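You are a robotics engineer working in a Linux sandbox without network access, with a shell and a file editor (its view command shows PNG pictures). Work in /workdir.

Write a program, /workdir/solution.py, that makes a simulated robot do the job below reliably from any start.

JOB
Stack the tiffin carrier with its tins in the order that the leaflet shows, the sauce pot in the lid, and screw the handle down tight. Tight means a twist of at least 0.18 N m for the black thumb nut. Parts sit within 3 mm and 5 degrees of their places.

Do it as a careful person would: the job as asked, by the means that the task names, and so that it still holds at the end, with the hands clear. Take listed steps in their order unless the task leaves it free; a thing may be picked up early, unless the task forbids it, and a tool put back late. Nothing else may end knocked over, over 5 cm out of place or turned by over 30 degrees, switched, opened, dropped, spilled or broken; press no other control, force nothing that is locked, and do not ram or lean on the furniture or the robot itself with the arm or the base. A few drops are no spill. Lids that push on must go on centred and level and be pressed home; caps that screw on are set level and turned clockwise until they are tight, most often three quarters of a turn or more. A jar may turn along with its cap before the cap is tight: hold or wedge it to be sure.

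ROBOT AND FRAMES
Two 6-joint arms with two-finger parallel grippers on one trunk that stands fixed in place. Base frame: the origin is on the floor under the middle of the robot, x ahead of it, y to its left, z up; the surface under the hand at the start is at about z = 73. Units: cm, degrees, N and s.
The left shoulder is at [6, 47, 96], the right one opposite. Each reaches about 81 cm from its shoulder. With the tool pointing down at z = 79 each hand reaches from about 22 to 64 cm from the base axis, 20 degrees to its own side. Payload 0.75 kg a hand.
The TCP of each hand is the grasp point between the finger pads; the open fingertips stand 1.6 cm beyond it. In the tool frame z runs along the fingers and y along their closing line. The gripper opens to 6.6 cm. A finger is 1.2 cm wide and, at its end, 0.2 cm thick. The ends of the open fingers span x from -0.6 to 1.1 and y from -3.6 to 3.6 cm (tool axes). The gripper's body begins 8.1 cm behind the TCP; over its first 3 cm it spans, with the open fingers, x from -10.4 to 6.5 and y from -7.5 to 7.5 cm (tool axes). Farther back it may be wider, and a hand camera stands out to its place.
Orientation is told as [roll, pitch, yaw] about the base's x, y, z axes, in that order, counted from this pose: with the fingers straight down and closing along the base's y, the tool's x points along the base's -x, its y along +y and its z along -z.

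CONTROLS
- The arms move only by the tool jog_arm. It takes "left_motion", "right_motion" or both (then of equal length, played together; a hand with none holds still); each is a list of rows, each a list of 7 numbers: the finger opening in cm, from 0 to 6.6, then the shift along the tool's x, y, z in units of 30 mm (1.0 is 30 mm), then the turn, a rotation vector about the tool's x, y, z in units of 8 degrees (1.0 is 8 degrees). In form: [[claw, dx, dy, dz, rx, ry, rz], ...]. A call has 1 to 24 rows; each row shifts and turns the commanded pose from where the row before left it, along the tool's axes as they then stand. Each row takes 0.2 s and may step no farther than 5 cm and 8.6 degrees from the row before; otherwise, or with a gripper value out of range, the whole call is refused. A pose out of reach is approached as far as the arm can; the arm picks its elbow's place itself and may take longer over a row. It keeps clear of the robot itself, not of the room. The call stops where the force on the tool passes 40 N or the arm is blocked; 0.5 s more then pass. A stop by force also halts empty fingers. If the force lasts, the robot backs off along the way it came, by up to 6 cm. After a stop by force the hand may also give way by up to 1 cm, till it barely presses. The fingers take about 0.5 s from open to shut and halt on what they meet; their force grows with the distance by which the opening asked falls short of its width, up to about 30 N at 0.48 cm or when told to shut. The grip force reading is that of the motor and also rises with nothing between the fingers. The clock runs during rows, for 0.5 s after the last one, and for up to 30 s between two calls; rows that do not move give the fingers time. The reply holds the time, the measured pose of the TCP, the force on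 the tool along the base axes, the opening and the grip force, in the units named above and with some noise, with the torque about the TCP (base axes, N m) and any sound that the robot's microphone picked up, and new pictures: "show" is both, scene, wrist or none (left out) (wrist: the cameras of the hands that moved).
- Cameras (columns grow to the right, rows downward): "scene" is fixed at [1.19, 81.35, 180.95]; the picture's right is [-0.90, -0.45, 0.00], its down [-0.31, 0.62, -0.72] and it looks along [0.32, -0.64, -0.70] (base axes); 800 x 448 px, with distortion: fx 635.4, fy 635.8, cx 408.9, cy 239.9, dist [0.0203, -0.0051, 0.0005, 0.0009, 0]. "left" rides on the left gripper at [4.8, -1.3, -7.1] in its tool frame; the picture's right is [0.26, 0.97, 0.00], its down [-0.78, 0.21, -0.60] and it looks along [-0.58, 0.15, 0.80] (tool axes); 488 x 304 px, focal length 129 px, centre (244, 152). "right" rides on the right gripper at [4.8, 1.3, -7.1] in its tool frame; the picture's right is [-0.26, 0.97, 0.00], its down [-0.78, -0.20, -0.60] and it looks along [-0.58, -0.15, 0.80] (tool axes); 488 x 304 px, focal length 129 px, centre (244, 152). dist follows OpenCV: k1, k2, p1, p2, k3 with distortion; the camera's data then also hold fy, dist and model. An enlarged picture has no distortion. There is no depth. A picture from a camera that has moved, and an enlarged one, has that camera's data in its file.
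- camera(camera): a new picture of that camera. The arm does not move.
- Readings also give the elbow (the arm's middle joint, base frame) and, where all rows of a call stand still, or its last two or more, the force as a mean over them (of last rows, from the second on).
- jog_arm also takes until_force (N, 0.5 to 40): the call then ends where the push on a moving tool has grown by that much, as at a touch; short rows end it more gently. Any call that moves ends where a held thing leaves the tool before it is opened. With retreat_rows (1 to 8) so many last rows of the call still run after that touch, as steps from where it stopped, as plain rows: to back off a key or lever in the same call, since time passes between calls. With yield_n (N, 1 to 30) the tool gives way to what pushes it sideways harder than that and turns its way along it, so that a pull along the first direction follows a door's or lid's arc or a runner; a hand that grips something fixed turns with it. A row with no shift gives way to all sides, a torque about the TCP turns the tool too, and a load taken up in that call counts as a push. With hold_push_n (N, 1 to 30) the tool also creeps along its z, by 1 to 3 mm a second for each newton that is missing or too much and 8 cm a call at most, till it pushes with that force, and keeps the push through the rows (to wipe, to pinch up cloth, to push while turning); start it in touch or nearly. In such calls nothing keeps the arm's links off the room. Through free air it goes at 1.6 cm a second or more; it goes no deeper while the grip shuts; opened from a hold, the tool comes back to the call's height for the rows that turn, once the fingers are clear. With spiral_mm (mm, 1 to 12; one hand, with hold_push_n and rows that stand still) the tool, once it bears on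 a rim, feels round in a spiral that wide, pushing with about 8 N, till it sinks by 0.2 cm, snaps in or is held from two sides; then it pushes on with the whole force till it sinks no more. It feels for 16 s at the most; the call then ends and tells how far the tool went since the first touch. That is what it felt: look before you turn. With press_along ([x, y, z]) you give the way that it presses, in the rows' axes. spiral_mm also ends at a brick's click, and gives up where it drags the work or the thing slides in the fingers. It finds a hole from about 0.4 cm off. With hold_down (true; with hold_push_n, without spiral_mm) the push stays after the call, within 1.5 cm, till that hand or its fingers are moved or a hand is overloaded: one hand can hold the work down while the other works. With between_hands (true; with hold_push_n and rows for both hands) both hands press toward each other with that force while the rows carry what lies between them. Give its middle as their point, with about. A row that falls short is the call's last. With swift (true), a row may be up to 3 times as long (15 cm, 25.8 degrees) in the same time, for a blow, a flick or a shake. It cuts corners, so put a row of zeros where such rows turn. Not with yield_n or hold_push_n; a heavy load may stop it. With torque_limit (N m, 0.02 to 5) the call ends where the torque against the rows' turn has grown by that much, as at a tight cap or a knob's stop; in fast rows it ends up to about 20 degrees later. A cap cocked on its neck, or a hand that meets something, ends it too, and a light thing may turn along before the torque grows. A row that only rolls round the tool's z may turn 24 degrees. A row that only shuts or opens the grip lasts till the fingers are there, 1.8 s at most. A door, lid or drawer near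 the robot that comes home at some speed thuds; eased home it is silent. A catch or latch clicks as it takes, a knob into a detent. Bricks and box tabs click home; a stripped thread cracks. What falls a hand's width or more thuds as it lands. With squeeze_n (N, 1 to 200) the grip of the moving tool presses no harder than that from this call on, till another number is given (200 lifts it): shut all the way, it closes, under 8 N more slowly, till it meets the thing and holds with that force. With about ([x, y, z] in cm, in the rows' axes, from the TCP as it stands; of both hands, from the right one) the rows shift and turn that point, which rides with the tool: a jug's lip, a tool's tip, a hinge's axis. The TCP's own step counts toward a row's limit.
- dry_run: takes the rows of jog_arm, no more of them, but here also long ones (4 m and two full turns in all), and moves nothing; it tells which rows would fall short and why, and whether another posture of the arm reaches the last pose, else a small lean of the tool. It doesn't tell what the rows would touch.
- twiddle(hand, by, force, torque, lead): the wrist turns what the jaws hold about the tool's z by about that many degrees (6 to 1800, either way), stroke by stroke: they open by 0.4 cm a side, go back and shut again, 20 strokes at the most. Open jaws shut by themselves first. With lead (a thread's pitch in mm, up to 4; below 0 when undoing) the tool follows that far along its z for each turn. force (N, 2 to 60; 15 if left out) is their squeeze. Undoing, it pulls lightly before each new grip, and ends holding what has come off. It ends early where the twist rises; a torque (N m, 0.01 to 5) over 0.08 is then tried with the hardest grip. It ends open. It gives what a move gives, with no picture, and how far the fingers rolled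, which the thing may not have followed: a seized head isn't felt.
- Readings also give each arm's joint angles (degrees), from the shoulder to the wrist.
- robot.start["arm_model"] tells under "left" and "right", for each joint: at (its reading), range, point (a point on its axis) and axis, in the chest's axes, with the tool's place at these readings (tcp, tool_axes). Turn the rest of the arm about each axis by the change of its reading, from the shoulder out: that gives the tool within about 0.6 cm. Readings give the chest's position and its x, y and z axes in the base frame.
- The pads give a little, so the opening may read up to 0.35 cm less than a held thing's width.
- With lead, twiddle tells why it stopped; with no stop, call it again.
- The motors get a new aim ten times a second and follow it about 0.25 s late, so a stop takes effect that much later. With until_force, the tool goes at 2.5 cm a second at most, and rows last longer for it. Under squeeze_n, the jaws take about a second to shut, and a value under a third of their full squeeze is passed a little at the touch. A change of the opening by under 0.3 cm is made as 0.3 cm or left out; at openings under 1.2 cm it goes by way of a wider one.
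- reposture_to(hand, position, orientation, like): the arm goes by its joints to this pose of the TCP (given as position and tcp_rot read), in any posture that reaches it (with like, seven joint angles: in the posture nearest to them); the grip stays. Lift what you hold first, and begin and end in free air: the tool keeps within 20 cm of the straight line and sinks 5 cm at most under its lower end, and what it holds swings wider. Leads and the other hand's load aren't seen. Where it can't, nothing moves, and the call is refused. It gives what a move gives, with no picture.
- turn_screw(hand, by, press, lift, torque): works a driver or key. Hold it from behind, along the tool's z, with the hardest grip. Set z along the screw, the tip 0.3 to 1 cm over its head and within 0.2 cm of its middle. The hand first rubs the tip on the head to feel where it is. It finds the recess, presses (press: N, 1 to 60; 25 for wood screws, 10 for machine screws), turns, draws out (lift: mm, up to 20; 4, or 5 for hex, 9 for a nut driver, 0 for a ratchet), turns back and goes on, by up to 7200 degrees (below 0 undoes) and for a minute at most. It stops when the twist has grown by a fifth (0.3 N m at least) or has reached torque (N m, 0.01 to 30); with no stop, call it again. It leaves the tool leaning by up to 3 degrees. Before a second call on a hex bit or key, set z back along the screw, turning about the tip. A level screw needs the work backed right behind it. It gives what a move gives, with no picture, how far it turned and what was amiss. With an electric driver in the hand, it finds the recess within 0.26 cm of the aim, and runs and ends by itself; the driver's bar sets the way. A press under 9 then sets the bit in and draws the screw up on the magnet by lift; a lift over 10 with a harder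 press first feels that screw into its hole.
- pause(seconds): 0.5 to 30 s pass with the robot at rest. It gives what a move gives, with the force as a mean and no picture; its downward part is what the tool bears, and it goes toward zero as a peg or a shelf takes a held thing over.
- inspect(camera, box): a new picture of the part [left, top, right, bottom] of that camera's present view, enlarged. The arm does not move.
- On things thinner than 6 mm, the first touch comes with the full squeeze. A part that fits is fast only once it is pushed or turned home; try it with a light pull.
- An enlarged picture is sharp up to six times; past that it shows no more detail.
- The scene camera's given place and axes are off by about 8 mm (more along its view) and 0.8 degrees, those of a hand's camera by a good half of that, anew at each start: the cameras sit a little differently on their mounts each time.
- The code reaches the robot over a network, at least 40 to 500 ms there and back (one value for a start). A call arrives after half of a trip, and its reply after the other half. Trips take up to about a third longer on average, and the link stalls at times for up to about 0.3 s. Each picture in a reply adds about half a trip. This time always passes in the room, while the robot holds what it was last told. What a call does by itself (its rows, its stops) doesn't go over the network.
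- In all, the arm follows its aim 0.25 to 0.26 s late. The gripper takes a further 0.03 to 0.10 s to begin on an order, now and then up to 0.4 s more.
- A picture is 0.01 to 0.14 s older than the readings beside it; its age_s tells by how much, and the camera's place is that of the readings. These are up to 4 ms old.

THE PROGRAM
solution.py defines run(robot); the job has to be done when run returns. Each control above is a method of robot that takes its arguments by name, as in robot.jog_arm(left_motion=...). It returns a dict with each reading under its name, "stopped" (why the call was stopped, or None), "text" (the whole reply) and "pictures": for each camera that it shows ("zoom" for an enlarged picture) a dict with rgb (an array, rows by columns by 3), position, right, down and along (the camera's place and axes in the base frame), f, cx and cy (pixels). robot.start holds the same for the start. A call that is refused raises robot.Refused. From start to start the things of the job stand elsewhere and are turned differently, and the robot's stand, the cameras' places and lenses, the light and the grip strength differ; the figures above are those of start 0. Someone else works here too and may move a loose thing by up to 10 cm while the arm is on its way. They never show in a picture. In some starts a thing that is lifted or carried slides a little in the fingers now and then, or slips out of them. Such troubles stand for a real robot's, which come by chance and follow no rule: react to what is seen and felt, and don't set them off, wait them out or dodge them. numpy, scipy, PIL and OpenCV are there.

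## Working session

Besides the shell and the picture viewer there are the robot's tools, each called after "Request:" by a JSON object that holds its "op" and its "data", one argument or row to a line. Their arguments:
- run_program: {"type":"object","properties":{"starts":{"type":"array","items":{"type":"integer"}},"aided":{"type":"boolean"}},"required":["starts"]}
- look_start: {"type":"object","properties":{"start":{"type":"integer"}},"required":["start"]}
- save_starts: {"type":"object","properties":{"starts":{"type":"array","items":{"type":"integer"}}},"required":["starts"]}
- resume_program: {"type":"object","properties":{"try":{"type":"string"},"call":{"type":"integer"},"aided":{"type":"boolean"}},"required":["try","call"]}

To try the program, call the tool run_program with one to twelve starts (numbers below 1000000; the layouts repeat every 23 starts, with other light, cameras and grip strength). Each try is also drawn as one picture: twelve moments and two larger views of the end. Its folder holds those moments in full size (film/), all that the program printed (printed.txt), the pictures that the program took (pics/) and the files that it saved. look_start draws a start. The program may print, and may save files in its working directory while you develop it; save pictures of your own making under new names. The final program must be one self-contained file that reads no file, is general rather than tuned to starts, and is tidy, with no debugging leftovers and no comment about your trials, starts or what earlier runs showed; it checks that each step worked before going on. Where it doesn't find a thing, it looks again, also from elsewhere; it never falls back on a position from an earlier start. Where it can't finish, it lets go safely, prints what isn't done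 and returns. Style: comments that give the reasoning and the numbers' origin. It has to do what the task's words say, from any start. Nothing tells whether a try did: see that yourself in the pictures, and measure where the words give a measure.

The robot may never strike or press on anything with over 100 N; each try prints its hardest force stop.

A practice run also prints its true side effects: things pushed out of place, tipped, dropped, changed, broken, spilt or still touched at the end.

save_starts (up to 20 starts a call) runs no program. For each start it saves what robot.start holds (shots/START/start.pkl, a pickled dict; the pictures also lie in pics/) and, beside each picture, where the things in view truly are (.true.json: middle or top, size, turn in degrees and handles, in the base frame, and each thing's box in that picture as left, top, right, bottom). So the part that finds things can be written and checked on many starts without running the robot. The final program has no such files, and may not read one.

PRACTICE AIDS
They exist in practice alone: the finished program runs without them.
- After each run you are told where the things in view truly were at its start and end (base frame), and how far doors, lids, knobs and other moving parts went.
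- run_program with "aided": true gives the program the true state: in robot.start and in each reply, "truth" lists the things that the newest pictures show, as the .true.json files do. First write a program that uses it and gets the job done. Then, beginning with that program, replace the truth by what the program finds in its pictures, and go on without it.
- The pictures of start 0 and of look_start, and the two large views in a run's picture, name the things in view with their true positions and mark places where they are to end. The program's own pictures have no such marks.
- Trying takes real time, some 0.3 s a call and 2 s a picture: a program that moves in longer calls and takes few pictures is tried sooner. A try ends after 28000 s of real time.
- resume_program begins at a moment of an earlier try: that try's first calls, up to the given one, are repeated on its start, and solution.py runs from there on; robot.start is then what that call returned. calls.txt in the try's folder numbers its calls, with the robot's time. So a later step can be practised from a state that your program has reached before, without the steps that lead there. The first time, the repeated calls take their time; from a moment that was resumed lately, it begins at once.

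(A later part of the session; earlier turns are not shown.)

```bash
cd /workdir; cat src/6_finding.py src/7_arm.py src/8_room.py
```

```text
# ---------------------------------------------------------------------------
# Finding things. The pictures are laid flat onto level planes; a thing is where
# its edges and its colours, each at its own height, agree with them.
# ---------------------------------------------------------------------------

CELL = .25
CORNER = np.array([10., -80.])          # the map spans what the arms can reach
MAP_SIZE = (288, 576)
BOARD_BLUE = np.array([100., 138., 175.])       # the board in neutral light, for the white balance
TIN_COLOURS = ("green", "red", "white", "yellow")


def paints(rgb):
    """How much each pixel of a white-balanced picture looks like each paint, from 0 to 1."""
    r, g, b = np.moveaxis(rgb, -1, 0)
    top = np.maximum(np.maximum(r, g), b) + 10

    def above(value, level, width):
        return np.clip((value - level) / width + .5, 0, 1)

    bright = above(top, 105, 40)
    return {"blue": above((b - r) / top, .2, .1) * above((b - g) / top, .08, .08) * above(top, 60, 20),
            "green": above((g - np.maximum(r, b)) / top, .08, .12),
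            "red": above((r - np.maximum(g, b)) / top, .25, .2) * above((b - g) / top, -.16, .12),
            "yellow": above((g - b) / top, .25, .2) * above((g - r) / top, -.33, .1) * above((r - g) / top, 0, .1),
            "white": (1 - above((top - np.minimum(np.minimum(r, g), b)) / top, .24, .14)) * bright,
            "black": 1 - bright}


def balance(pictures):
    """Gives each picture the colours it would have in neutral light, going by the blue board."""
    for arm in {p.arm for p in pictures}:
        own = np.vstack([p.rgb[p.free] for p in pictures if p.arm is arm]).astype(np.float32)
        blue = own[(own[:, 2] > 1.25 * own[:, 0]) & (own[:, 2] > 50)]
        if len(blue) < 500:
            raise Trouble("the board is not in view")
        arm.gain = (BOARD_BLUE / np.median(blue, axis=0)).astype(np.float32)


class Map:
    """Some pictures, laid flat at any height and merged, the nearer view counting more."""

    def __init__(self, pictures):
        self.pictures, self.layers = pictures, {}

    def layer(self, z):
        if z not in self.layers:
            x, y = np.indices(MAP_SIZE).reshape(2, -1) * CELL + CORNER[:, None]
            total, sums = 1e-6, {}
            for picture in self.pictures:
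                points = carry(inv(picture.camera()), np.c_[x, y, np.full_like(x, z)])
                lookup = picture.pixels(points).reshape(*MAP_SIZE, 2).astype(np.float32)
                weight = (picture.shows(points) * (30 / np.linalg.norm(points, axis=1)) ** 4).reshape(MAP_SIZE)
                flat = cv2.remap(picture.smooth, lookup, None, cv2.INTER_LINEAR)
                # Edges as complex numbers of twice their direction: both signs of a step add up, clutter cancels.
                edge = ((cv2.Sobel(flat, -1, 0, 1) + 1j * cv2.Sobel(flat, -1, 1, 0)) ** 2).sum(2) / 64
                fields = paints(cv2.remap(picture.rgb, lookup, None, cv2.INTER_LINEAR) * picture.arm.gain)
                fields["edge"] = edge / (np.abs(edge) + 5 ** 2)
                total = total + weight
                sums = {key: sums.get(key, 0) + weight * field for key, field in fields.items()}
            self.layers[z] = {key: fft.fft2((value / total).astype(np.complex64)) for key, value in sums.items()}
        return self.layers[z]

    def match(self, marks):
        """For each cell, the weighted sum of the fields under marks (field, point, weight) set off from it."""
        total = 0
        for field, points, weights in marks:
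            heights = np.round(points[:, 2] / .8) * .8 + TABLE_TOP
            for z in np.unique(heights):
                kernel = np.zeros(MAP_SIZE, np.complex64)
                cells = np.round(points[heights == z, :2] / CELL).astype(int)
                np.add.at(kernel, tuple(cells.T), weights[heights == z])
                total = total + self.layer(z)[field] * fft.fft2(kernel).conj()
        return fft.ifft2(total).real


def patch(x, y, z, inside=lambda x, y: True):
    return np.array([[a, b, z] for a in np.arange(*x, CELL) for b in np.arange(*y, CELL) if inside(a, b)])


def ring(inner, outer, z, x=0.):
    return patch((-outer, outer), (-outer, outer), z, lambda a, b: inner <= np.hypot(a, b) <= outer) + [x, 0, 0]


@functools.lru_cache(None)
def looks(kind, colour):
    """The colours by which a part is known from above: (paint, points, weight)."""
    def both_ears(z):
        return np.vstack([ring(.5, .95, z, x) for x in RODS[:, 0]])

    if kind == "tin":
        return [(colour, both_ears(3.3), .7), (colour, ring(5.1, 5.45, 3.6), .3)]
    return {"lid": [("green", ring(0, 5.2, .4), .7), ("green", both_ears(.9), .3)],
            "frame": [("white", ring(0, 5.2, .8), .7), ("white", both_ears(.8), .3), ("white", ring(6.3, 7, .8), -.5)],
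            "pot": [("white", ring(0, 1.9, 2.7), .6)],
            "handle": [("black", patch((-2.75, 2.8), (-.5, .6), 4.6), .7), ("white", both_ears(.4), .3)],
            "nut": [("black", ring(.4, 1., 1.3), 1.), ("black", ring(2., 2.6, 1.3), -1.)]}[kind]


def search(chart, kind, colour=None, rest=np.eye(4)):
    """The best score of a part in each cell of the map, and the heading that gives it."""
    rest = shift(z=BOARD_TOP - TABLE_TOP) @ rest
    points, directions = outline(SHAPES[kind], carry(inv(rest), [0, 0, 1e3]), CELL,
                                 lambda p: p[:, 2] < 6)     # the rods' tips are too small to count
    best, headings = np.full(MAP_SIZE, -9.), np.zeros(MAP_SIZE)
    for angle in [0] if kind in ("pot", "nut") else range(0, 180, 4):
        pose = turn_z(angle) @ rest
        along = directions @ pose[:3, :3].T
        marks = [("edge", carry(pose, points), -(along[:, 0] + 1j * along[:, 1]) ** 2 / len(points))]
        marks += [(paint, carry(pose, where), np.full(len(where), weight / len(where)))
                  for paint, where, weight in looks(kind, colour)]
        score = chart.match(marks)
        headings[score > best] = angle
        best = np.maximum(best, score)
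    return best, headings


def find_board(pictures):
    chart = Map(pictures)
    blue = fft.ifft2(chart.layer(BOARD_TOP)["blue"]).real > .5
    blue = cv2.morphologyEx(blue.astype(np.uint8), cv2.MORPH_OPEN, np.ones((7, 7), np.uint8))
    if blue.sum() * CELL ** 2 < 1000:       # a third of its area
        raise Trouble("the board is not in view")
    centre, (width, length), angle = cv2.minAreaRect(np.argwhere(blue).astype(np.float32))
    return shift(*(CORNER + CELL * np.array(centre)), TABLE_TOP) @ turn_z(angle + 90 * (length > width))


def board_only(picture):
    """The picture with nothing left in it but the board's silhouette, so that no other edge can be taken for it."""
    blue = (paints(picture.rgb * picture.arm.gain)["blue"] > .5) & picture.free
    blue = cv2.morphologyEx(blue.astype(np.uint8), cv2.MORPH_OPEN, np.ones((5, 5), np.uint8))
    plain = copy.copy(picture)
    plain.smooth = np.zeros_like(picture.smooth)
    if blue.any():
        cv2.fillConvexPoly(plain.smooth, cv2.convexHull(cv2.findNonZero(blue)), (99, 99, 99))
    plain.smooth = cv2.GaussianBlur(plain.smooth, (0, 0), 1.5)
    return plain


def on_leaflet(board, across, up):
    """Points on the leaflet, whose foot is about 23 cm behind the board's middle and which leans back by 30 degrees."""
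    return board[:3, 3] + np.stack([23 + up / 2, across, up * np.cos(30 * RAD)], axis=-1)


def read_order(picture, board):
    """The tins' colours from the bottom up in the leaflet's drawing of the finished carrier, or None.

    The drawing is in the bottom row: four bands of colour with the green lid as a fifth. Every
    order is tried at every place there, and is as good as its worst band. White is the lack of paint.
    """
    points = on_leaflet(board, *np.meshgrid(np.arange(-34, 34, .1), np.arange(-4, 16, .1)))
    lookup = picture.pixels(carry(inv(picture.camera()), points.reshape(-1, 3))).astype(np.float32)
    paint = paints(cv2.remap(picture.rgb, lookup.reshape(*points.shape[:2], 2), None, cv2.INTER_LINEAR)
                   * picture.arm.gain)
    paint["white"] = 1 - np.max([paint[colour] for colour in TIN_COLOURS if colour != "white"], axis=0)
    scores = collections.defaultdict(float)
    for pitch in range(10, 14):     # mm; 11.5 on the sheet, which may stand nearer or farther
        band = {colour: cv2.blur(paint[colour], (14, pitch)) for colour in TIN_COLOURS}
        for order in itertools.permutations(TIN_COLOURS):
            bands = [np.roll(band[colour], -i * pitch, 0) for i, colour in enumerate(order + ("green",))]
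            scores[order] = max(scores[order], np.min(bands, axis=0).max())
    best, second = sorted(scores, key=scores.get)[:-3:-1]
    debug("leaflet", best, scores[best], second, scores[second])
    return best if scores[best] > max(.5, scores[second] + .1) else None


# ---------------------------------------------------------------------------
# Moving an arm
# ---------------------------------------------------------------------------

OPEN = 6.6
# Friction holds each joint until its command is this far ahead (degrees, measured on the arms).
PLAY = np.array([.15, .8, .35, .18, .22, .15])


class Stopped(Trouble):
    """The robot ended a move early."""


def between(a, b, step, turn):
    """Poses from a (left out) to b on a straight line, `step` cm and `turn` degrees apart at the most."""
    way = to_vector(inv(a) @ b)
    count = int(max(np.linalg.norm(way[:3]) / step, np.linalg.norm(way[3:]) / turn)) + 1
    return [a @ from_vector(way * i / count) for i in range(1, count + 1)]


class Arm(Linkage):
    """One arm. `read` is its reading, `aim` its command, and `tool` where it really is."""

    def __init__(self, robot, name):
        self.robot, self.name, self.side = robot, name, 1 if name == "right" else -1
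        start = robot.start
        self.read = shift()
        self.note(start)
        self.aim, self.claw, self.gain = self.read, OPEN, np.ones(3, np.float32)
        self.play, self.synced = np.zeros(6), False
        super().__init__(np.add(start["chest position"], start["arm_model"][name]["point"][1]),
                         inv(self.read) @ camera_pose(start["pictures"][name]))
        self.parked = self.forward([30 * self.side, -30, 110, 0, 100, 0])       # high up, near its shoulder

    def note(self, reply):
        before, self.read = self.read, shift(*reply[self.name + "_position"])
        self.read[:3, :3] = Rotation.from_euler("xyz", reply[self.name + "_tcp_rot"], degrees=True).as_matrix()
        self.read = self.read @ DOWN
        self.gap, self.force = reply[self.name + "_finger_gap"], np.array(reply[self.name + "_ft_force"])
        self.reply = reply
        # The tool's local error outlasts small moves.
        if (np.abs(to_vector(inv(before) @ self.read)) > [6, 6, 6, 12, 12, 12]).any():
            self.stance = Place(shift(), STANCE)

    @property
    def tool(self):
        return self.true(self.read) @ self.stance.pose

    def blocks(self, gap=None):
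        return hand_blocks(round(self.gap if gap is None else gap, 1), self.side)

    def send(self, aims, **options):
        """Commands a row for each pose, or more where it would pass a row's limits of 5 cm and 8.6 degrees."""
        aims = [pose for a, b in zip([self.aim] + aims, aims) for pose in between(a, b, 4.8, 8.4)]
        for first in range(0, len(aims), 24):
            path, sag = [self.aim] + aims[first:first + 24], self.sag()
            rows = [[self.claw, *(to_vector(inv(a) @ b) / [3, 3, 3, 8, 8, 8]).tolist()] for a, b in zip(path, path[1:])]
            self.note(self.robot.jog_arm(**{self.name + "_motion": rows}, **options))
            self.aim = path[-1]
            for step in np.diff([self.joints(pose) for pose in path], axis=0):
                self.play = np.clip(self.play + step, -PLAY, PLAY)
            if self.reply["stopped"]:
                self.guess_aim(sag)
                raise Stopped(f"the {self.name} arm stopped: {self.reply['stopped']}")

    def sag(self):
        """How far the joints' commands are ahead of them on account of the weight that they bear."""
        return self.joints(self.aim) - self.play - self.joints(self.read)

    def guess_aim(self, sag):
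        """After a call that chose its own end, the command is known only roughly."""
        self.aim, self.play, self.synced = self.forward(self.joints(self.read) + sag), np.zeros(6), False

    def sync(self):
        """Rows are steps from a command that no reading tells. A move by joints sets it to a known pose."""
        if not self.synced:
            angles = Rotation.from_matrix((self.aim @ DOWN)[:3, :3]).as_euler("xyz", degrees=True)
            self.note(self.robot.reposture_to(hand=self.name, position=self.aim[:3, 3].tolist(),
                                              orientation=angles.tolist()))
            self.synced = True

    def follow(self, angles, **options):
        """Goes through joint readings. The command leads each joint by its sag and, while it turns, its play."""
        way = np.clip(np.diff([self.joints(self.read), *angles], axis=0) / .06, -1, 1)
        self.send([self.forward(q) for q in angles + way * PLAY + self.sag()], **options)

    def move(self, goal, step=1., **options):
        poses = between(self.read, self.as_read(goal @ inv(self.stance.pose)), step, min(4 * step, 6))
        self.follow([self.joints(pose) for pose in poses], **options)

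    def nudge(self, turns):
        """Turns some joints a little, and leaves the others at rest in the middle of their play."""
        self.follow([self.joints(self.read) + turns])

    def miss(self, goal, at=np.eye(4)):
        """How far a frame `at` on the tool is from where `goal` wants it: a shift and a turn, in the base's axes."""
        now, wanted = self.tool @ at, goal @ at
        return np.r_[wanted[:3, 3] - now[:3, 3], to_vector(wanted @ inv(now))[3:]]

    def settle(self, goal, within=.15, tries=5, step=1.):
        """Moves, and moves again by what friction and sag have left over."""
        for _ in range(tries):
            self.move(goal, step)
            miss = self.miss(goal)
            if np.linalg.norm(miss[:3]) < within and np.linalg.norm(miss[3:]) < 5 * within:
                break
        return np.linalg.norm(miss[:3])

    def trim(self, goal, points, within, tries=12):
        """Brings points on the tool over their places at `goal`, by the wrist alone; returns the worst miss.

        The joints stick and slip by some tenths of a degree, which is least harm at the wrist.
        Each try lands anew, and a joint that is near enough is left alone.
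        """
        for attempt in range(tries + 1):
            now = carry(self.tool, points)
            miss = (carry(goal, points) - now)[:, :2]
            worst = np.linalg.norm(miss, axis=1).max()
            if worst < within * (1 + attempt / tries) or attempt == tries:
                return worst
            _, pivots, axes = self.chain(self.joints(self.read))
            effect = np.array([np.cross(axes[j], now - pivots[j])[:, :2].ravel() * RAD for j in (3, 4, 5)]).T
            turns = np.linalg.solve(effect.T @ effect + 1e-4 * np.eye(3), effect.T @ miss.ravel())
            size = np.abs(effect * turns).max(0)
            self.nudge(np.r_[0, 0, 0, turns * (size >= min(.6 * within, size.max()))])

    def roll(self, to, step=23., **options):
        """Turns the last joint alone to an angle; a row that only rolls may turn 24 degrees. True if it got there."""
        turn, sag = to - self.joints(self.aim)[5], self.sag()
        count = min(int(abs(turn) / step) + 1, 24)
        rows = [[self.claw, 0, 0, 0, 0, 0, turn / count / 8]] * count
        self.note(self.robot.jog_arm(**{self.name + "_motion": rows}, **options))
        if self.reply["stopped"]:
            self.guess_aim(sag)
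        else:
            self.aim, self.play[5] = self.aim @ turn_z(turn), np.sign(turn) * PLAY[5]
        return not self.reply["stopped"]

    def grip(self, opening, **options):
        self.claw = float(opening)
        self.send([self.aim] * 3, **options)

    def develop(self, data):
        """A picture also tells the newest reading: the arm creeps on for a second after a move."""
        picture = Picture(data, self)
        self.read = picture.read
        return picture

    def picture(self):
        return self.develop(self.robot.camera(camera=self.name)["pictures"][self.name])

    def zoom(self, whole, point, radius):
        """An enlarged picture of what lies within `radius` cm of a point, or None if that is out of view."""
        point = carry(inv(whole.camera()), [point])
        size = np.array(whole.rgb.shape[1::-1])
        middle = whole.pixels(point)[0]
        if point[0, 2] < 1 or (middle < 0).any() or (middle > size).any():
            return None
        # Away from the picture's middle the wide lens stretches things by 1 / cos^2 of the angle.
        pixels = radius * whole.f * np.linalg.norm(point) / point[0, 2] ** 2
        half = size / 2 * np.clip(2 * pixels / size[1], 1 / 6, 1)
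        middle = np.clip(middle, half, size - half)
        reply = self.robot.inspect(camera=self.name, box=np.r_[middle - half, middle + half].tolist())
        return self.develop(reply["pictures"]["zoom"])


# ---------------------------------------------------------------------------
# Keeping clear: the room between a hand, its load and everything else
# ---------------------------------------------------------------------------

def gap_to(solids, pose, cloud):
    """The least distance from a shape at `pose` to a cloud of points; 5 cm stands for any more."""
    local = carry(inv(pose), cloud)
    local = local[bounds(solids).distance(local) < 5]
    if not len(local):
        return 5.
    return min(5., *(solid.distance(local).min() for solid in solids))


class Room:
    """The surroundings, less the things that a move is meant to touch, with shapes (solids, pose) added."""

    def __init__(self, world, *left_out, added=()):
        self.board = world.board.pose[:3, 3]
        shapes = [(t.solids, t.pose) for t in world.things if t not in (world.board, *left_out)]
        self.cloud = np.vstack([carry(pose, skin(solids)) for solids, pose in [*shapes, *added]])

    def furniture(self, points):
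        """The least distance from points to the furniture.

        The leaflet, 27 high and 42 wide, stands 2 cm or more behind the board and leans back by
        30 degrees. A wall rises 13 cm beyond the board's right end and a fridge 20 beyond its left.
        The robot's stand is 83 high and ends at x = 20.
        """
        x, y, z = (points - self.board).T
        leaflet = np.maximum(np.maximum((19 - x) * .87 + z * .5, np.abs(y) - 30), z - 28)
        stand = np.maximum(points[:, 0] - 20, points[:, 2] - 84)
        return min(leaflet.min(), stand.min(), 57 + y.min(), 64 - y.max())

    def around(self, arm, tool, gap=None, load=None):
        """The room round a hand at `tool`, and round its load, which is (solids, pose in the hand)."""
        blocks = arm.blocks(gap)
        points = carry(tool, corners(blocks))
        # The fingertips have to come close to the board; the body behind them doesn't.
        body = points[corners(blocks)[:, 2] < -2, 2].min() - BOARD_TOP
        room = min(gap_to(blocks, tool, self.cloud), self.furniture(points), body)
        _, _, elbow, wrist, _, _ = arm.chain(arm.joints(tool))[1]
        along = np.clip((self.cloud - elbow) @ (wrist - elbow) / FOREARM ** 2, 0, 1)
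        room = min(room, np.linalg.norm(self.cloud - elbow - np.outer(along, wrist - elbow), axis=1).min() - 3.5)
        return min(room, self.round_thing(load[0], tool @ load[1])) if load else room

    def round_thing(self, solids, pose):
        return min(gap_to(solids, pose, self.cloud), self.furniture(carry(pose, skin(solids))))


def sweep(arm, a, b):
    """Poses from a to b. The wrist moves as the first three joints would move it, and the
    tool turns about the vertical, the way round that its last joint allows: a level load stays level."""
    qa, qb = arm.joints(a), arm.joints(b)
    spin = (qb - qa) @ [1, 0, 0, 0, 0, -1]
    rest = np.r_[0, 0, 0, to_vector(inv(a) @ turn_z(-spin) @ b)[3:]]
    for count in itertools.count(int(max(abs(spin) / 7, np.abs(qb - qa)[:3].max() / 4)) + 1, 3):
        poses = [a]
        for t in np.arange(1, count + 1) / count:
            pose = turn_z(t * spin) @ a @ from_vector(t * rest)
            pose[:3, 3] = arm.chain(qa + t * (qb - qa))[1][3]
            poses.append(pose @ shift(z=HAND))
        steps = np.abs([to_vector(inv(p) @ q) for p, q in zip(poses, poses[1:])])
        if np.linalg.norm(steps[:, :3], axis=1).max() < 2.5 and np.linalg.norm(steps[:, 3:], axis=1).max() < 7.5:
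            return poses[1:]


def lifted(arm, tool, z):
    """The pose raised to height z, and drawn toward the shoulder as far as reach asks."""
    pose = shift(z=max(z - tool[2, 3], 0)) @ tool
    wrist = carry(pose, [0, 0, -HAND]) - arm.shoulder
    out = np.hypot(*wrist[:2])
    limit = np.sqrt(max(59.6 ** 2 - wrist[2] ** 2, 0))      # the straight arm spans 60.6
    return shift(*(wrist[:2] / out * min(limit - out, 0))) @ pose


SIDESTEPS = [shift()] + [turn_z(a) @ shift(d) @ turn_z(-a) for d in (4, 9, 15) for a in range(0, 360, 45)]
# 2.5 cm covers the sag and the lag of an arm on the move.
BERTH = 2.5


def route(arm, start, goal, room, load=None):
    """The lowest clear way between two readings, so that what slips falls least far; None if there is none."""
    def space(pose):
        return room.around(arm, arm.true(pose), load=load) if arm.slack(pose) > -4 else -9.

    def clear(poses, needed):
        return all(space(pose) >= needed for pose in poses[len(poses) // 2:] + poses[:len(poses) // 2])

    def exits(end, z):
        """Roomy poses at height z to which the tool can rise from an end, coming no nearer to things than it is."""
        tops = (lifted(arm, step @ end, z) for step in SIDESTEPS)
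        needed = min(space(end) - .4, 1.5)
        return list(itertools.islice((top for top in tops if space(top) >= BERTH
                                      and clear(sweep(arm, end, top), needed)), 3))

    for z in TABLE_TOP + np.array([6, 10, 14, 19, 24, 28, 33]):
        for detour, a, b in itertools.product((0, .25), exits(start, z), exits(goal, z)):
            across = sweep(arm, a, b)
            if detour:
                middle = across[len(across) // 2]
                middle = shift(*(arm.shoulder - middle[:3, 3])[:2] * detour) @ middle
                across = sweep(arm, a, middle) + sweep(arm, middle, b)
            if clear(across, BERTH - .3):
                # Each leg ends with a pause, or the lagging arm would cut the corner.
                return sweep(arm, start, a) + [a] + across + [b] + sweep(arm, b, goal)
    return None
```

```bash
cd /workdir; cat src/9a_scout.py src/9b_plans.py src/9c_worker.py
```

```text
# ---------------------------------------------------------------------------
# Looking round
# ---------------------------------------------------------------------------

# Views of the right arm that cover its half of the table from above the rods, with the wrist
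# turned enough to tell its errors apart: the TCP's place, its heading, and leans ahead and aside.
VIEWS = [((31, -39, 103), 0, 0, 0), ((51, -39, 103), 0, 8, 0), ((44, -30, 102), 100, 0, 12),
         ((50, -17, 103), 15, 15, 0), ((46, -13, 103), 15, 52, 0), ((33, -13, 103), 0, 0, -8),
         ((42, -26, 102), -75, 0, -10)]
PARTS = [(colour + " tin", "tin") for colour in TIN_COLOURS] + [
    ("lid", "lid"), ("frame", "frame"), ("pot", "pot"), ("handle", "handle"), ("nut 1", "nut"), ("nut 2", "nut")]
GRID = np.dstack([*(np.indices(MAP_SIZE) * CELL + CORNER[:, None, None]), np.full(MAP_SIZE, BOARD_TOP)])
PADS = shift(.2, 0, 1.)         # the middle of the fingertips' hold, in the tool's frame
SLIDE = np.array([.55, .13, .7, 5, 11, 11])     # how far a held thing may have slid and swung there


class Lost(Trouble):
    """A thing is not where it was believed to be."""

    def __init__(self, thing):
        super().__init__(f"the {thing.name} is not where it was")
        self.thing = thing


def view_pose(arm, place, yaw, ahead, aside):
    return (shift(*np.multiply(place, [1, arm.side, 1])) @ turn_z(arm.side * yaw) @ turn_y(-ahead)
            @ turn_x(arm.side * aside) @ DOWN)


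def feet(thing, pose):
    """Points that must be on the board for a thing to stand flat on it."""
    return carry(pose, RODS if thing.kind == "handle" else np.zeros((1, 3)))


def moved_by(thing, pose):
    """How far another pose would take a thing, seen from above; round things have no heading."""
    points = RODS * (thing.kind not in ("pot", "nut"))
    return np.linalg.norm((carry(pose, points) - carry(thing.pose, points))[:, :2], axis=1).max()


class Scout:
    """Finds the things and keeps track of them."""

    def __init__(self, robot):
        self.left, self.right = self.arms = [Arm(robot, "left"), Arm(robot, "right")]
        self.world = World(self.arms)
        self.part = {name: Thing(name, kind) for name, kind in PARTS}
        self.frame = self.part["frame"]

    def load(self, arm):
        return next((thing for thing in self.world.things if thing.place.hand is arm), None)

    def other(self, arm):
        return self.left if arm is self.right else self.right

    def travel(self, arm, goal):
        """Takes a hand, with its load, to about a pose, clear of everything."""
        thing, other = self.load(arm), self.other(arm)
        room = Room(self.world, thing, added=[(other.blocks(), other.tool)])
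        arm.sync()
        poses = route(arm, arm.read, arm.as_read(goal), room, thing and (thing.solids, thing.place.pose))
        if poses is None:
            raise Trouble(f"the {arm.name} hand finds no clear way")
        arm.follow([arm.joints(pose) for pose in poses])

    def park(self, arm):
        if np.linalg.norm(arm.miss(arm.parked)[:3]) > 5:
            self.travel(arm, arm.true(arm.parked))

    def survey(self):
        for arm in self.arms:
            # Tipping the shoulder back lifts the hand, also from the edge of its reach.
            arm.send(sweep(arm, arm.aim, arm.forward(arm.joints(arm.aim) + [0, -10, 0, 0, 5, 0])))
        pictures = []
        for arm in (self.right, self.left):
            arm.send(sweep(arm, arm.aim, arm.parked))
            arm.sync()
        for arm in self.arms:
            for view in VIEWS:
                arm.send(sweep(arm, arm.aim, view_pose(arm, *view)))
                pictures.append(arm.picture())
            arm.send(sweep(arm, arm.aim, arm.parked))
        self.calibrate(pictures)
        chart = Map(pictures)
        missing = [thing for thing in self.part.values() if not self.find(thing, chart)]
        self.world.lasting = len(self.world.sightings)
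        for thing in missing:
            with contextlib.suppress(Trouble):      # it may show once other things have been taken away
                self.seek(thing)

    def calibrate(self, pictures):
        """The board's straight edges, seen in many postures, give the arms' errors."""
        world = self.world
        balance(pictures)
        world.board = Thing("board", "board", Place(find_board(pictures), [3, 3, .01, .02, .02, 3]))
        world.things, world.sightings, world.lasting = [world.board], [], None
        world.refine([board_only(picture) for picture in pictures], [world.board], (6, 6, 3), .25)
        world.sightings.clear()
        if len(world.refine(pictures, [world.board], (1.5, .7), .25)) < len(pictures) / 2:
            raise Trouble("the board's edges don't match the pictures")

    def read_leaflet(self):
        for arm in (self.right, self.left):
            self.park(self.other(arm))
            self.travel(arm, view_pose(arm, *VIEWS[4]))
            zoom = arm.zoom(arm.picture(), on_leaflet(self.world.board.pose, 10, 5), 15)
            order = zoom and read_order(zoom, self.world.board.pose)
            if order:
                return order
        raise Trouble("the leaflet can't be read")

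    def stand(self, thing, pose):
        """Gives a thing a new place; away from the board's edge it stands flat."""
        if self.world.inside(feet(thing, pose)).min() > .8 and tilt(pose) < 5 and abs(pose[2, 3] - BOARD_TOP) < 1:
            thing.place = Place(on_board(pose), FLAT)
        else:
            thing.place = Place(pose, LOOSE)

    def find(self, thing, chart):
        """Searches a map for a thing, where nothing else is known to be."""
        world, before = self.world, thing.place
        score, headings = search(chart, *thing.top)
        free = world.inside(GRID) > -13
        for other in world.things:
            if other not in (thing, world.board) and not other.place.hand:
                taken = {"nut": 2.2, "pot": 3, "handle": 1.5}.get(other.kind, 5.5)
                free &= np.linalg.norm(GRID[..., :2] - other.pose[:2, 3], axis=2) > taken
        cell = np.unravel_index(np.where(free, score, -9).argmax(), MAP_SIZE)
        if score[cell] < .75:
            debug("not found", thing.name, score[cell])
            return False
        # Of the two headings that look alike, keep to the one that the thing had.
        flipped = bool(thing.place) and np.cos((headings[cell] - heading(thing.pose)) * RAD) < 0
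        thing.place = Place(shift(*GRID[cell]) @ turn_z(headings[cell] + 180 * flipped), LOOSE)
        world.refine(chart.pictures, [thing], (1.2, .8), .4)
        rough = thing.place
        self.stand(thing, thing.pose)
        world.sightings = [sighting for sighting in world.sightings if sighting.place is not rough]
        matches = [fit.match for fit in world.refine(chart.pictures, [thing], (.5,), .4)]
        debug("found", thing.name, score[cell], pp(thing.pose), np.array(matches))
        if max(matches, default=0) < thing.match:
            world.sightings = [sighting for sighting in world.sightings if sighting.place is not thing.place]
            thing.place = before
            return False
        if thing not in world.things:
            world.things.append(thing)
        return True

    def seek(self, thing):
        """Looks for a thing from one view after another, beginning where it was last seen."""
        last = thing.pose if thing.place else self.world.board.pose
        views = [(arm, view_pose(arm, *view)) for arm in self.arms if not self.load(arm) for view in VIEWS]
        pictures = []
        for arm, view in sorted(views, key=lambda item: apart(item[1], last)):
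            if not self.load(self.other(arm)):
                self.park(self.other(arm))
            self.travel(arm, view)
            pictures.append(arm.picture())
            if self.find(thing, Map(pictures)):
                return
        raise Trouble(f"the {thing.name} is not to be seen")

    def confirm(self, thing, picture):
        """Measures a standing thing anew. False if it was moved; it has then been found again."""
        world = self.world
        fits = [fit for doubt in (.4, 1.2) if (fit := world.fit(picture, thing, doubt))]
        best = max(fits, key=lambda fit: fit.match, default=None)
        if best and best.match > thing.match:
            found = picture.camera() @ best.found
            moved = moved_by(thing, found)
            if moved > .3:
                self.stand(thing, found)
            world.sightings.append(Sighting(best, thing.place))
            world.adjust()
            debug("confirm", thing.name, best.match, "moved", moved, pp(thing.pose))
            return moved < 1.5
        debug("confirm failed", thing.name, best and best.match)
        if not self.find(thing, Map([picture])):
            raise Lost(thing)
        return False

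    def track(self, thing, picture, witnesses=()):
        """Measures how a held thing sits in the fingers, in a picture from that hand.

        From one side, a swung thing can look much like a straight one. So each guess is also
        held against the other camera's pictures, and has to fit the better the larger the slip is.
        """
        world, hand, before, options = self.world, thing.place.hand, thing.place.pose, []
        pivot = inv(before) @ PADS
        pivot[:2, 3] = 0        # on the thing's axis, about which a tin turns as its wall slides along
        for pictures in [[], [picture], [picture, *witnesses]][:2 + bool(witnesses)]:
            fit = world.fit(picture, thing, .25, world.explore(pictures, thing, thing.pose, SLIDE, pivot, 3000))
            if fit:
                pose = hand.lens() @ fit.found
                seen = [other.match for view in witnesses if (other := world.fit(view, thing, .3, hand.tool @ pose))]
                slip = np.abs(to_vector(inv(before @ pivot) @ pose @ pivot) / SLIDE).sum()
                options.append((fit.match + .5 * np.mean(seen or 0) - .04 * slip, fit, pose))
        score, fit, pose = max(options, key=lambda option: option[0], default=(0, None, None))
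        if not fit or fit.match < .6:
            raise Lost(thing)
        thing.place = Place(pose, HELD, hand)
        world.sightings.append(Sighting(fit, thing.place))
        debug("track", thing.name, fit.match, np.array([o[0] for o in options]), to_vector(inv(before @ pivot) @ pose @ pivot))
# ---------------------------------------------------------------------------
# Grasps, and choosing where to take and to put things
# ---------------------------------------------------------------------------

# pose: the tool in the thing's frame. opening: the fingers on the way in. width: what they close on.
# fits: the part can go onto the carrier when held so.
Grasp = collections.namedtuple("Grasp", "pose opening width cost fits")
ABOVE = 5.      # the hand looks from this high over a grasp, and leaves by the same way


def pinch(azimuth, radius, z, spin, lean, depth):
    """A tool whose pads meet a point, with the fingertips `depth` beyond it, leaning about its closing line.

    At a spin of 90 degrees the closing line is radial. The pads' middle is 0.2 cm along the tool's x.
    A leaning finger's corner hangs lower, so it goes in less deep.
    """
    return (turn_z(azimuth) @ shift(radius, 0, z) @ turn_z(spin) @ DOWN @ turn_y(lean)
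            @ shift(-.2 * (radius > 0), 0, depth - 1.6 - .55 * abs(np.sin(lean * RAD))))


@functools.lru_cache(None)
def grasps(kind, side):
    leans, found = (0, 12, -12, 24, -24), []
    for azimuth, lean in itertools.product(range(0, 360, 15), leans):
        cost, from_ear = abs(lean) / 12, min(azimuth % 180, -azimuth % 180)
        if kind == "tin" and from_ear >= 30:
            # By the wall, short of the food. Only half way between the ears does the hand pass
            # between the rods, and only on one side of the fingers does the camera see an ear.
            found += [Grasp(pinch(azimuth, 5.36, 3., spin * side, lean, .85), 2.6, .26, cost + (spin > 0),
                            from_ear == 90 and spin < 0 and not lean) for spin in (-90, 90)]
        elif kind == "lid":
            found.append(Grasp(pinch(azimuth, 0, 1.1, 90, lean, .45), OPEN, 5.2, cost, not from_ear and cost < 2))
        elif kind == "pot":
            found.append(Grasp(pinch(azimuth, 0, 2., 90, lean, .45), 6.2, 4.4, cost, cost < 2))
        elif kind == "nut":
            found.append(Grasp(pinch(azimuth, 0, 1.3, 90, lean, .65), 4., 2.6, cost, not lean))
        elif kind == "handle" and not from_ear:
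            found.append(Grasp(pinch(azimuth, 0, 4.4, 0, lean, .9), 3.6, 1.64, cost, cost < 2))
        elif kind == "frame" and not from_ear:
            # By a rod below its thread, closing along the frame so that it can't swing down.
            found += [Grasp(pinch(azimuth, ROD_X, 16.2, spin, lean, .8), 3., .6, cost, False) for spin in (-90, 90)]
    return found


def merit(arm, pose, grasp, room):
    """How good a grasp of a thing at `pose` is; None where it is out of reach or too close to something."""
    tool = pose @ grasp.pose
    ease = arm.ease(tool)
    ease = min(ease, arm.ease(shift(z=ABOVE) @ tool)) if ease > 2 else ease
    if ease <= 2:
        return None
    clear = min(room.around(arm, shift(z=z) @ tool, grasp.opening) for z in (0, 2.5))
    above = room.around(arm, shift(z=ABOVE) @ tool, OPEN) if clear > .5 else 0
    if above < 1:
        return None
    return min(ease, 20) / 10 + min(clear, above, 2.5) - grasp.cost


def ranked(arm, thing, pose, room, fitting=False):
    """The possible grasps of a thing at `pose` as (merit, grasp), best first."""
    options = [(merit(arm, pose, grasp, room), grasp) for grasp in grasps(thing.kind, arm.side)
               if grasp.fits or not fitting]
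    return sorted((option for option in options if option[0] is not None), key=lambda option: -option[0])


def spots(world, margin, step):
    """Level places on the board, `margin` within its edge."""
    points = carry(world.board.pose, [[u, v, .8] for u in np.arange(margin - 44, 44.1 - margin, step)
                                      for v in np.arange(margin - 17, 17.1 - margin, step)])
    return np.c_[points[:, :2], np.full(len(points), BOARD_TOP)]


def reach(arm, points):
    return np.linalg.norm((points - arm.shoulder)[..., :2], axis=-1)


def plan_move(world, thing, wanted, added=()):
    """An arm, its grasp and a free place to take a thing to; None if there are none.

    `wanted(place, room)` gives a place's merit, or None. Shapes in `added` will come to stand in the room.
    """
    left, right = world.arms
    now, later = Room(world, thing), Room(world, thing, added=added)
    radius = {"nut": 1.3, "pot": 2.2, "handle": 5.}.get(thing.kind, TIN_RADIUS)
    points = spots(world, min(radius + 1.5, 4.), 2.)
    free = np.array([np.linalg.norm(later.cloud[:, :2] - point[:2], axis=1).min() for point in points]) - radius
    for arm in (right, left):
        picks, plans, good = ranked(arm, thing, thing.pose, now), [], 0
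        # Roomy places come first that the right hand reaches with ease; a leaning tool reaches 8 cm farther.
        cost = np.abs(reach(right, points) - 43).clip(9) + reach(arm, points).clip(58) - 2 * free.clip(max=7)
        cost += .1 * np.linalg.norm(points - thing.pose[:3, 3], axis=1)
        possible = (free > 1.2) & (reach(arm, points) < 66 + radius) & bool(picks)
        for point in points[possible][np.argsort(cost[possible])][:80]:
            before, worth = len(plans), None
            for angle in range(0, 360, 15 if radius > 3 else 45):
                place = shift(*point) @ turn_z(angle)
                if world.inside(feet(thing, place)).min() < 2.5 or later.round_thing(thing.solids, place) < 1.2:
                    continue
                worth = wanted(place, later) if radius > 3 or not angle else worth
                both = ((merit(arm, place, grasp, now), first, grasp) for first, grasp in picks)
                option = worth is not None and next((option for option in both if option[0] is not None), None)
                if option:
                    # A long turn of the wrist makes a thing swing in the fingers.
                    turn = abs(arm.joints(place @ option[2].pose)[5] - arm.joints(thing.pose @ option[2].pose)[5])
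                    plans.append((worth + option[0] + option[1] - turn / 180, arm, option[2], place))
            good += len(plans) > before
            if good == 4:
                break
        if plans:
            return max(plans, key=lambda plan: plan[0])[1:]
    return None


def best_merit(arm, thing, place, room, fitting):
    return max((worth for worth, _ in ranked(arm, thing, place, room, fitting)), default=None)


# ---------------------------------------------------------------------------
# Taking things and putting them down
# ---------------------------------------------------------------------------

EMPTY = .12     # shut fingers that read less hold nothing: the thinnest hold is a tin's wall


class Worker(Scout):
    def __init__(self, robot):
        super().__init__(robot)
        self.grasp, self.home = {}, {}      # how each hand took its load, and from where

    def pick(self, arm, thing, grasp):
        """Takes a thing. False if it turns out to stand elsewhere, so that the grasp must be chosen anew."""
        self.make_way(arm, thing.pose)
        arm.claw = OPEN
        self.travel(arm, shift(z=ABOVE) @ thing.pose @ grasp.pose)
        if not self.confirm(thing, arm.picture()):
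            return False
        arm.claw = grasp.opening
        arm.settle(shift(z=2.5) @ thing.pose @ grasp.pose, .3, 2)
        if not self.confirm(thing, arm.picture()):
            return False
        self.home[arm] = thing.pose
        self.close_on(arm, thing, grasp)
        arm.settle(shift(z=3) @ arm.tool, .5, 2, .5)
        self.track(thing, arm.picture())
        return True

    def close_on(self, arm, thing, grasp):
        goal = thing.pose @ grasp.pose
        arm.settle(shift(z=1) @ goal, .2, 3)
        arm.settle(goal, step=.5)
        debug("at", thing.name, arm.miss(goal), arm.force)
        arm.grip(0)
        debug("shut", arm.gap, grasp.width, arm.miss(goal))
        if not grasp.width - .45 < arm.gap < grasp.width + .3 or arm.gap < EMPTY:
            self.withdraw(arm, grasp.opening)
            raise Trouble(f"the fingers missed the {thing.name}")
        self.grasp[arm] = grasp
        thing.place = Place(inv(arm.tool) @ thing.pose, HELD, arm)

    def make_way(self, arm, pose):
        """Parks the other hand if it is near where this one is to work."""
        if apart(self.other(arm).tool, pose) < 30:
            self.park(self.other(arm))

    def withdraw(self, arm, opening, height=ABOVE):
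        arm.grip(opening)
        arm.move(shift(z=height) @ arm.tool)

    def put(self, arm, place):
        thing = self.load(arm)
        self.make_way(arm, place)
        self.travel(arm, shift(z=2.5) @ place @ inv(thing.place.pose))
        with contextlib.suppress(Lost):     # what has swung far swings back as it touches down
            self.track(thing, arm.picture())
        goal = place @ inv(thing.place.pose)
        arm.settle(shift(z=.8) @ goal, .3, 3)
        arm.settle(goal, .2, 2, .3)
        debug("put", thing.name, arm.miss(goal), arm.force)
        self.stand(thing, thing.pose)
        self.withdraw(arm, self.grasp[arm].opening)
        arm.grip(OPEN)
        self.confirm(thing, arm.picture())

    def relocate(self, thing, wanted, added=()):
        """Moves a thing to a place that is `wanted`. False if there is no way to."""
        plan = plan_move(self.world, thing, wanted, added)
        if plan:
            arm, grasp, place = plan
            debug("relocate", thing.name, arm.name, pp(place), grasp.cost)
            if self.pick(arm, thing, grasp):
                self.put(arm, place)
        return bool(plan)

    def fetch(self, thing):
        """Gets a thing into the right hand, held so that it can go onto the carrier."""
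        arm = self.right
        if thing not in self.world.things:
            self.seek(thing)
        for _ in range(7):
            if self.load(arm) is thing:
                return
            room = Room(self.world, thing)
            options = ranked(arm, thing, thing.pose, room, fitting=True)
            if options:
                self.pick(arm, thing, options[0][1])
            elif not self.relocate(thing, lambda place, room: best_merit(arm, thing, place, room, True)):
                # Second best is a place from which the right hand can move it on.
                if ranked(arm, thing, thing.pose, room) or not self.relocate(
                        thing, lambda place, room: best_merit(arm, thing, place, room, False)):
                    break
        raise Trouble(f"the {thing.name} could not be taken")
```

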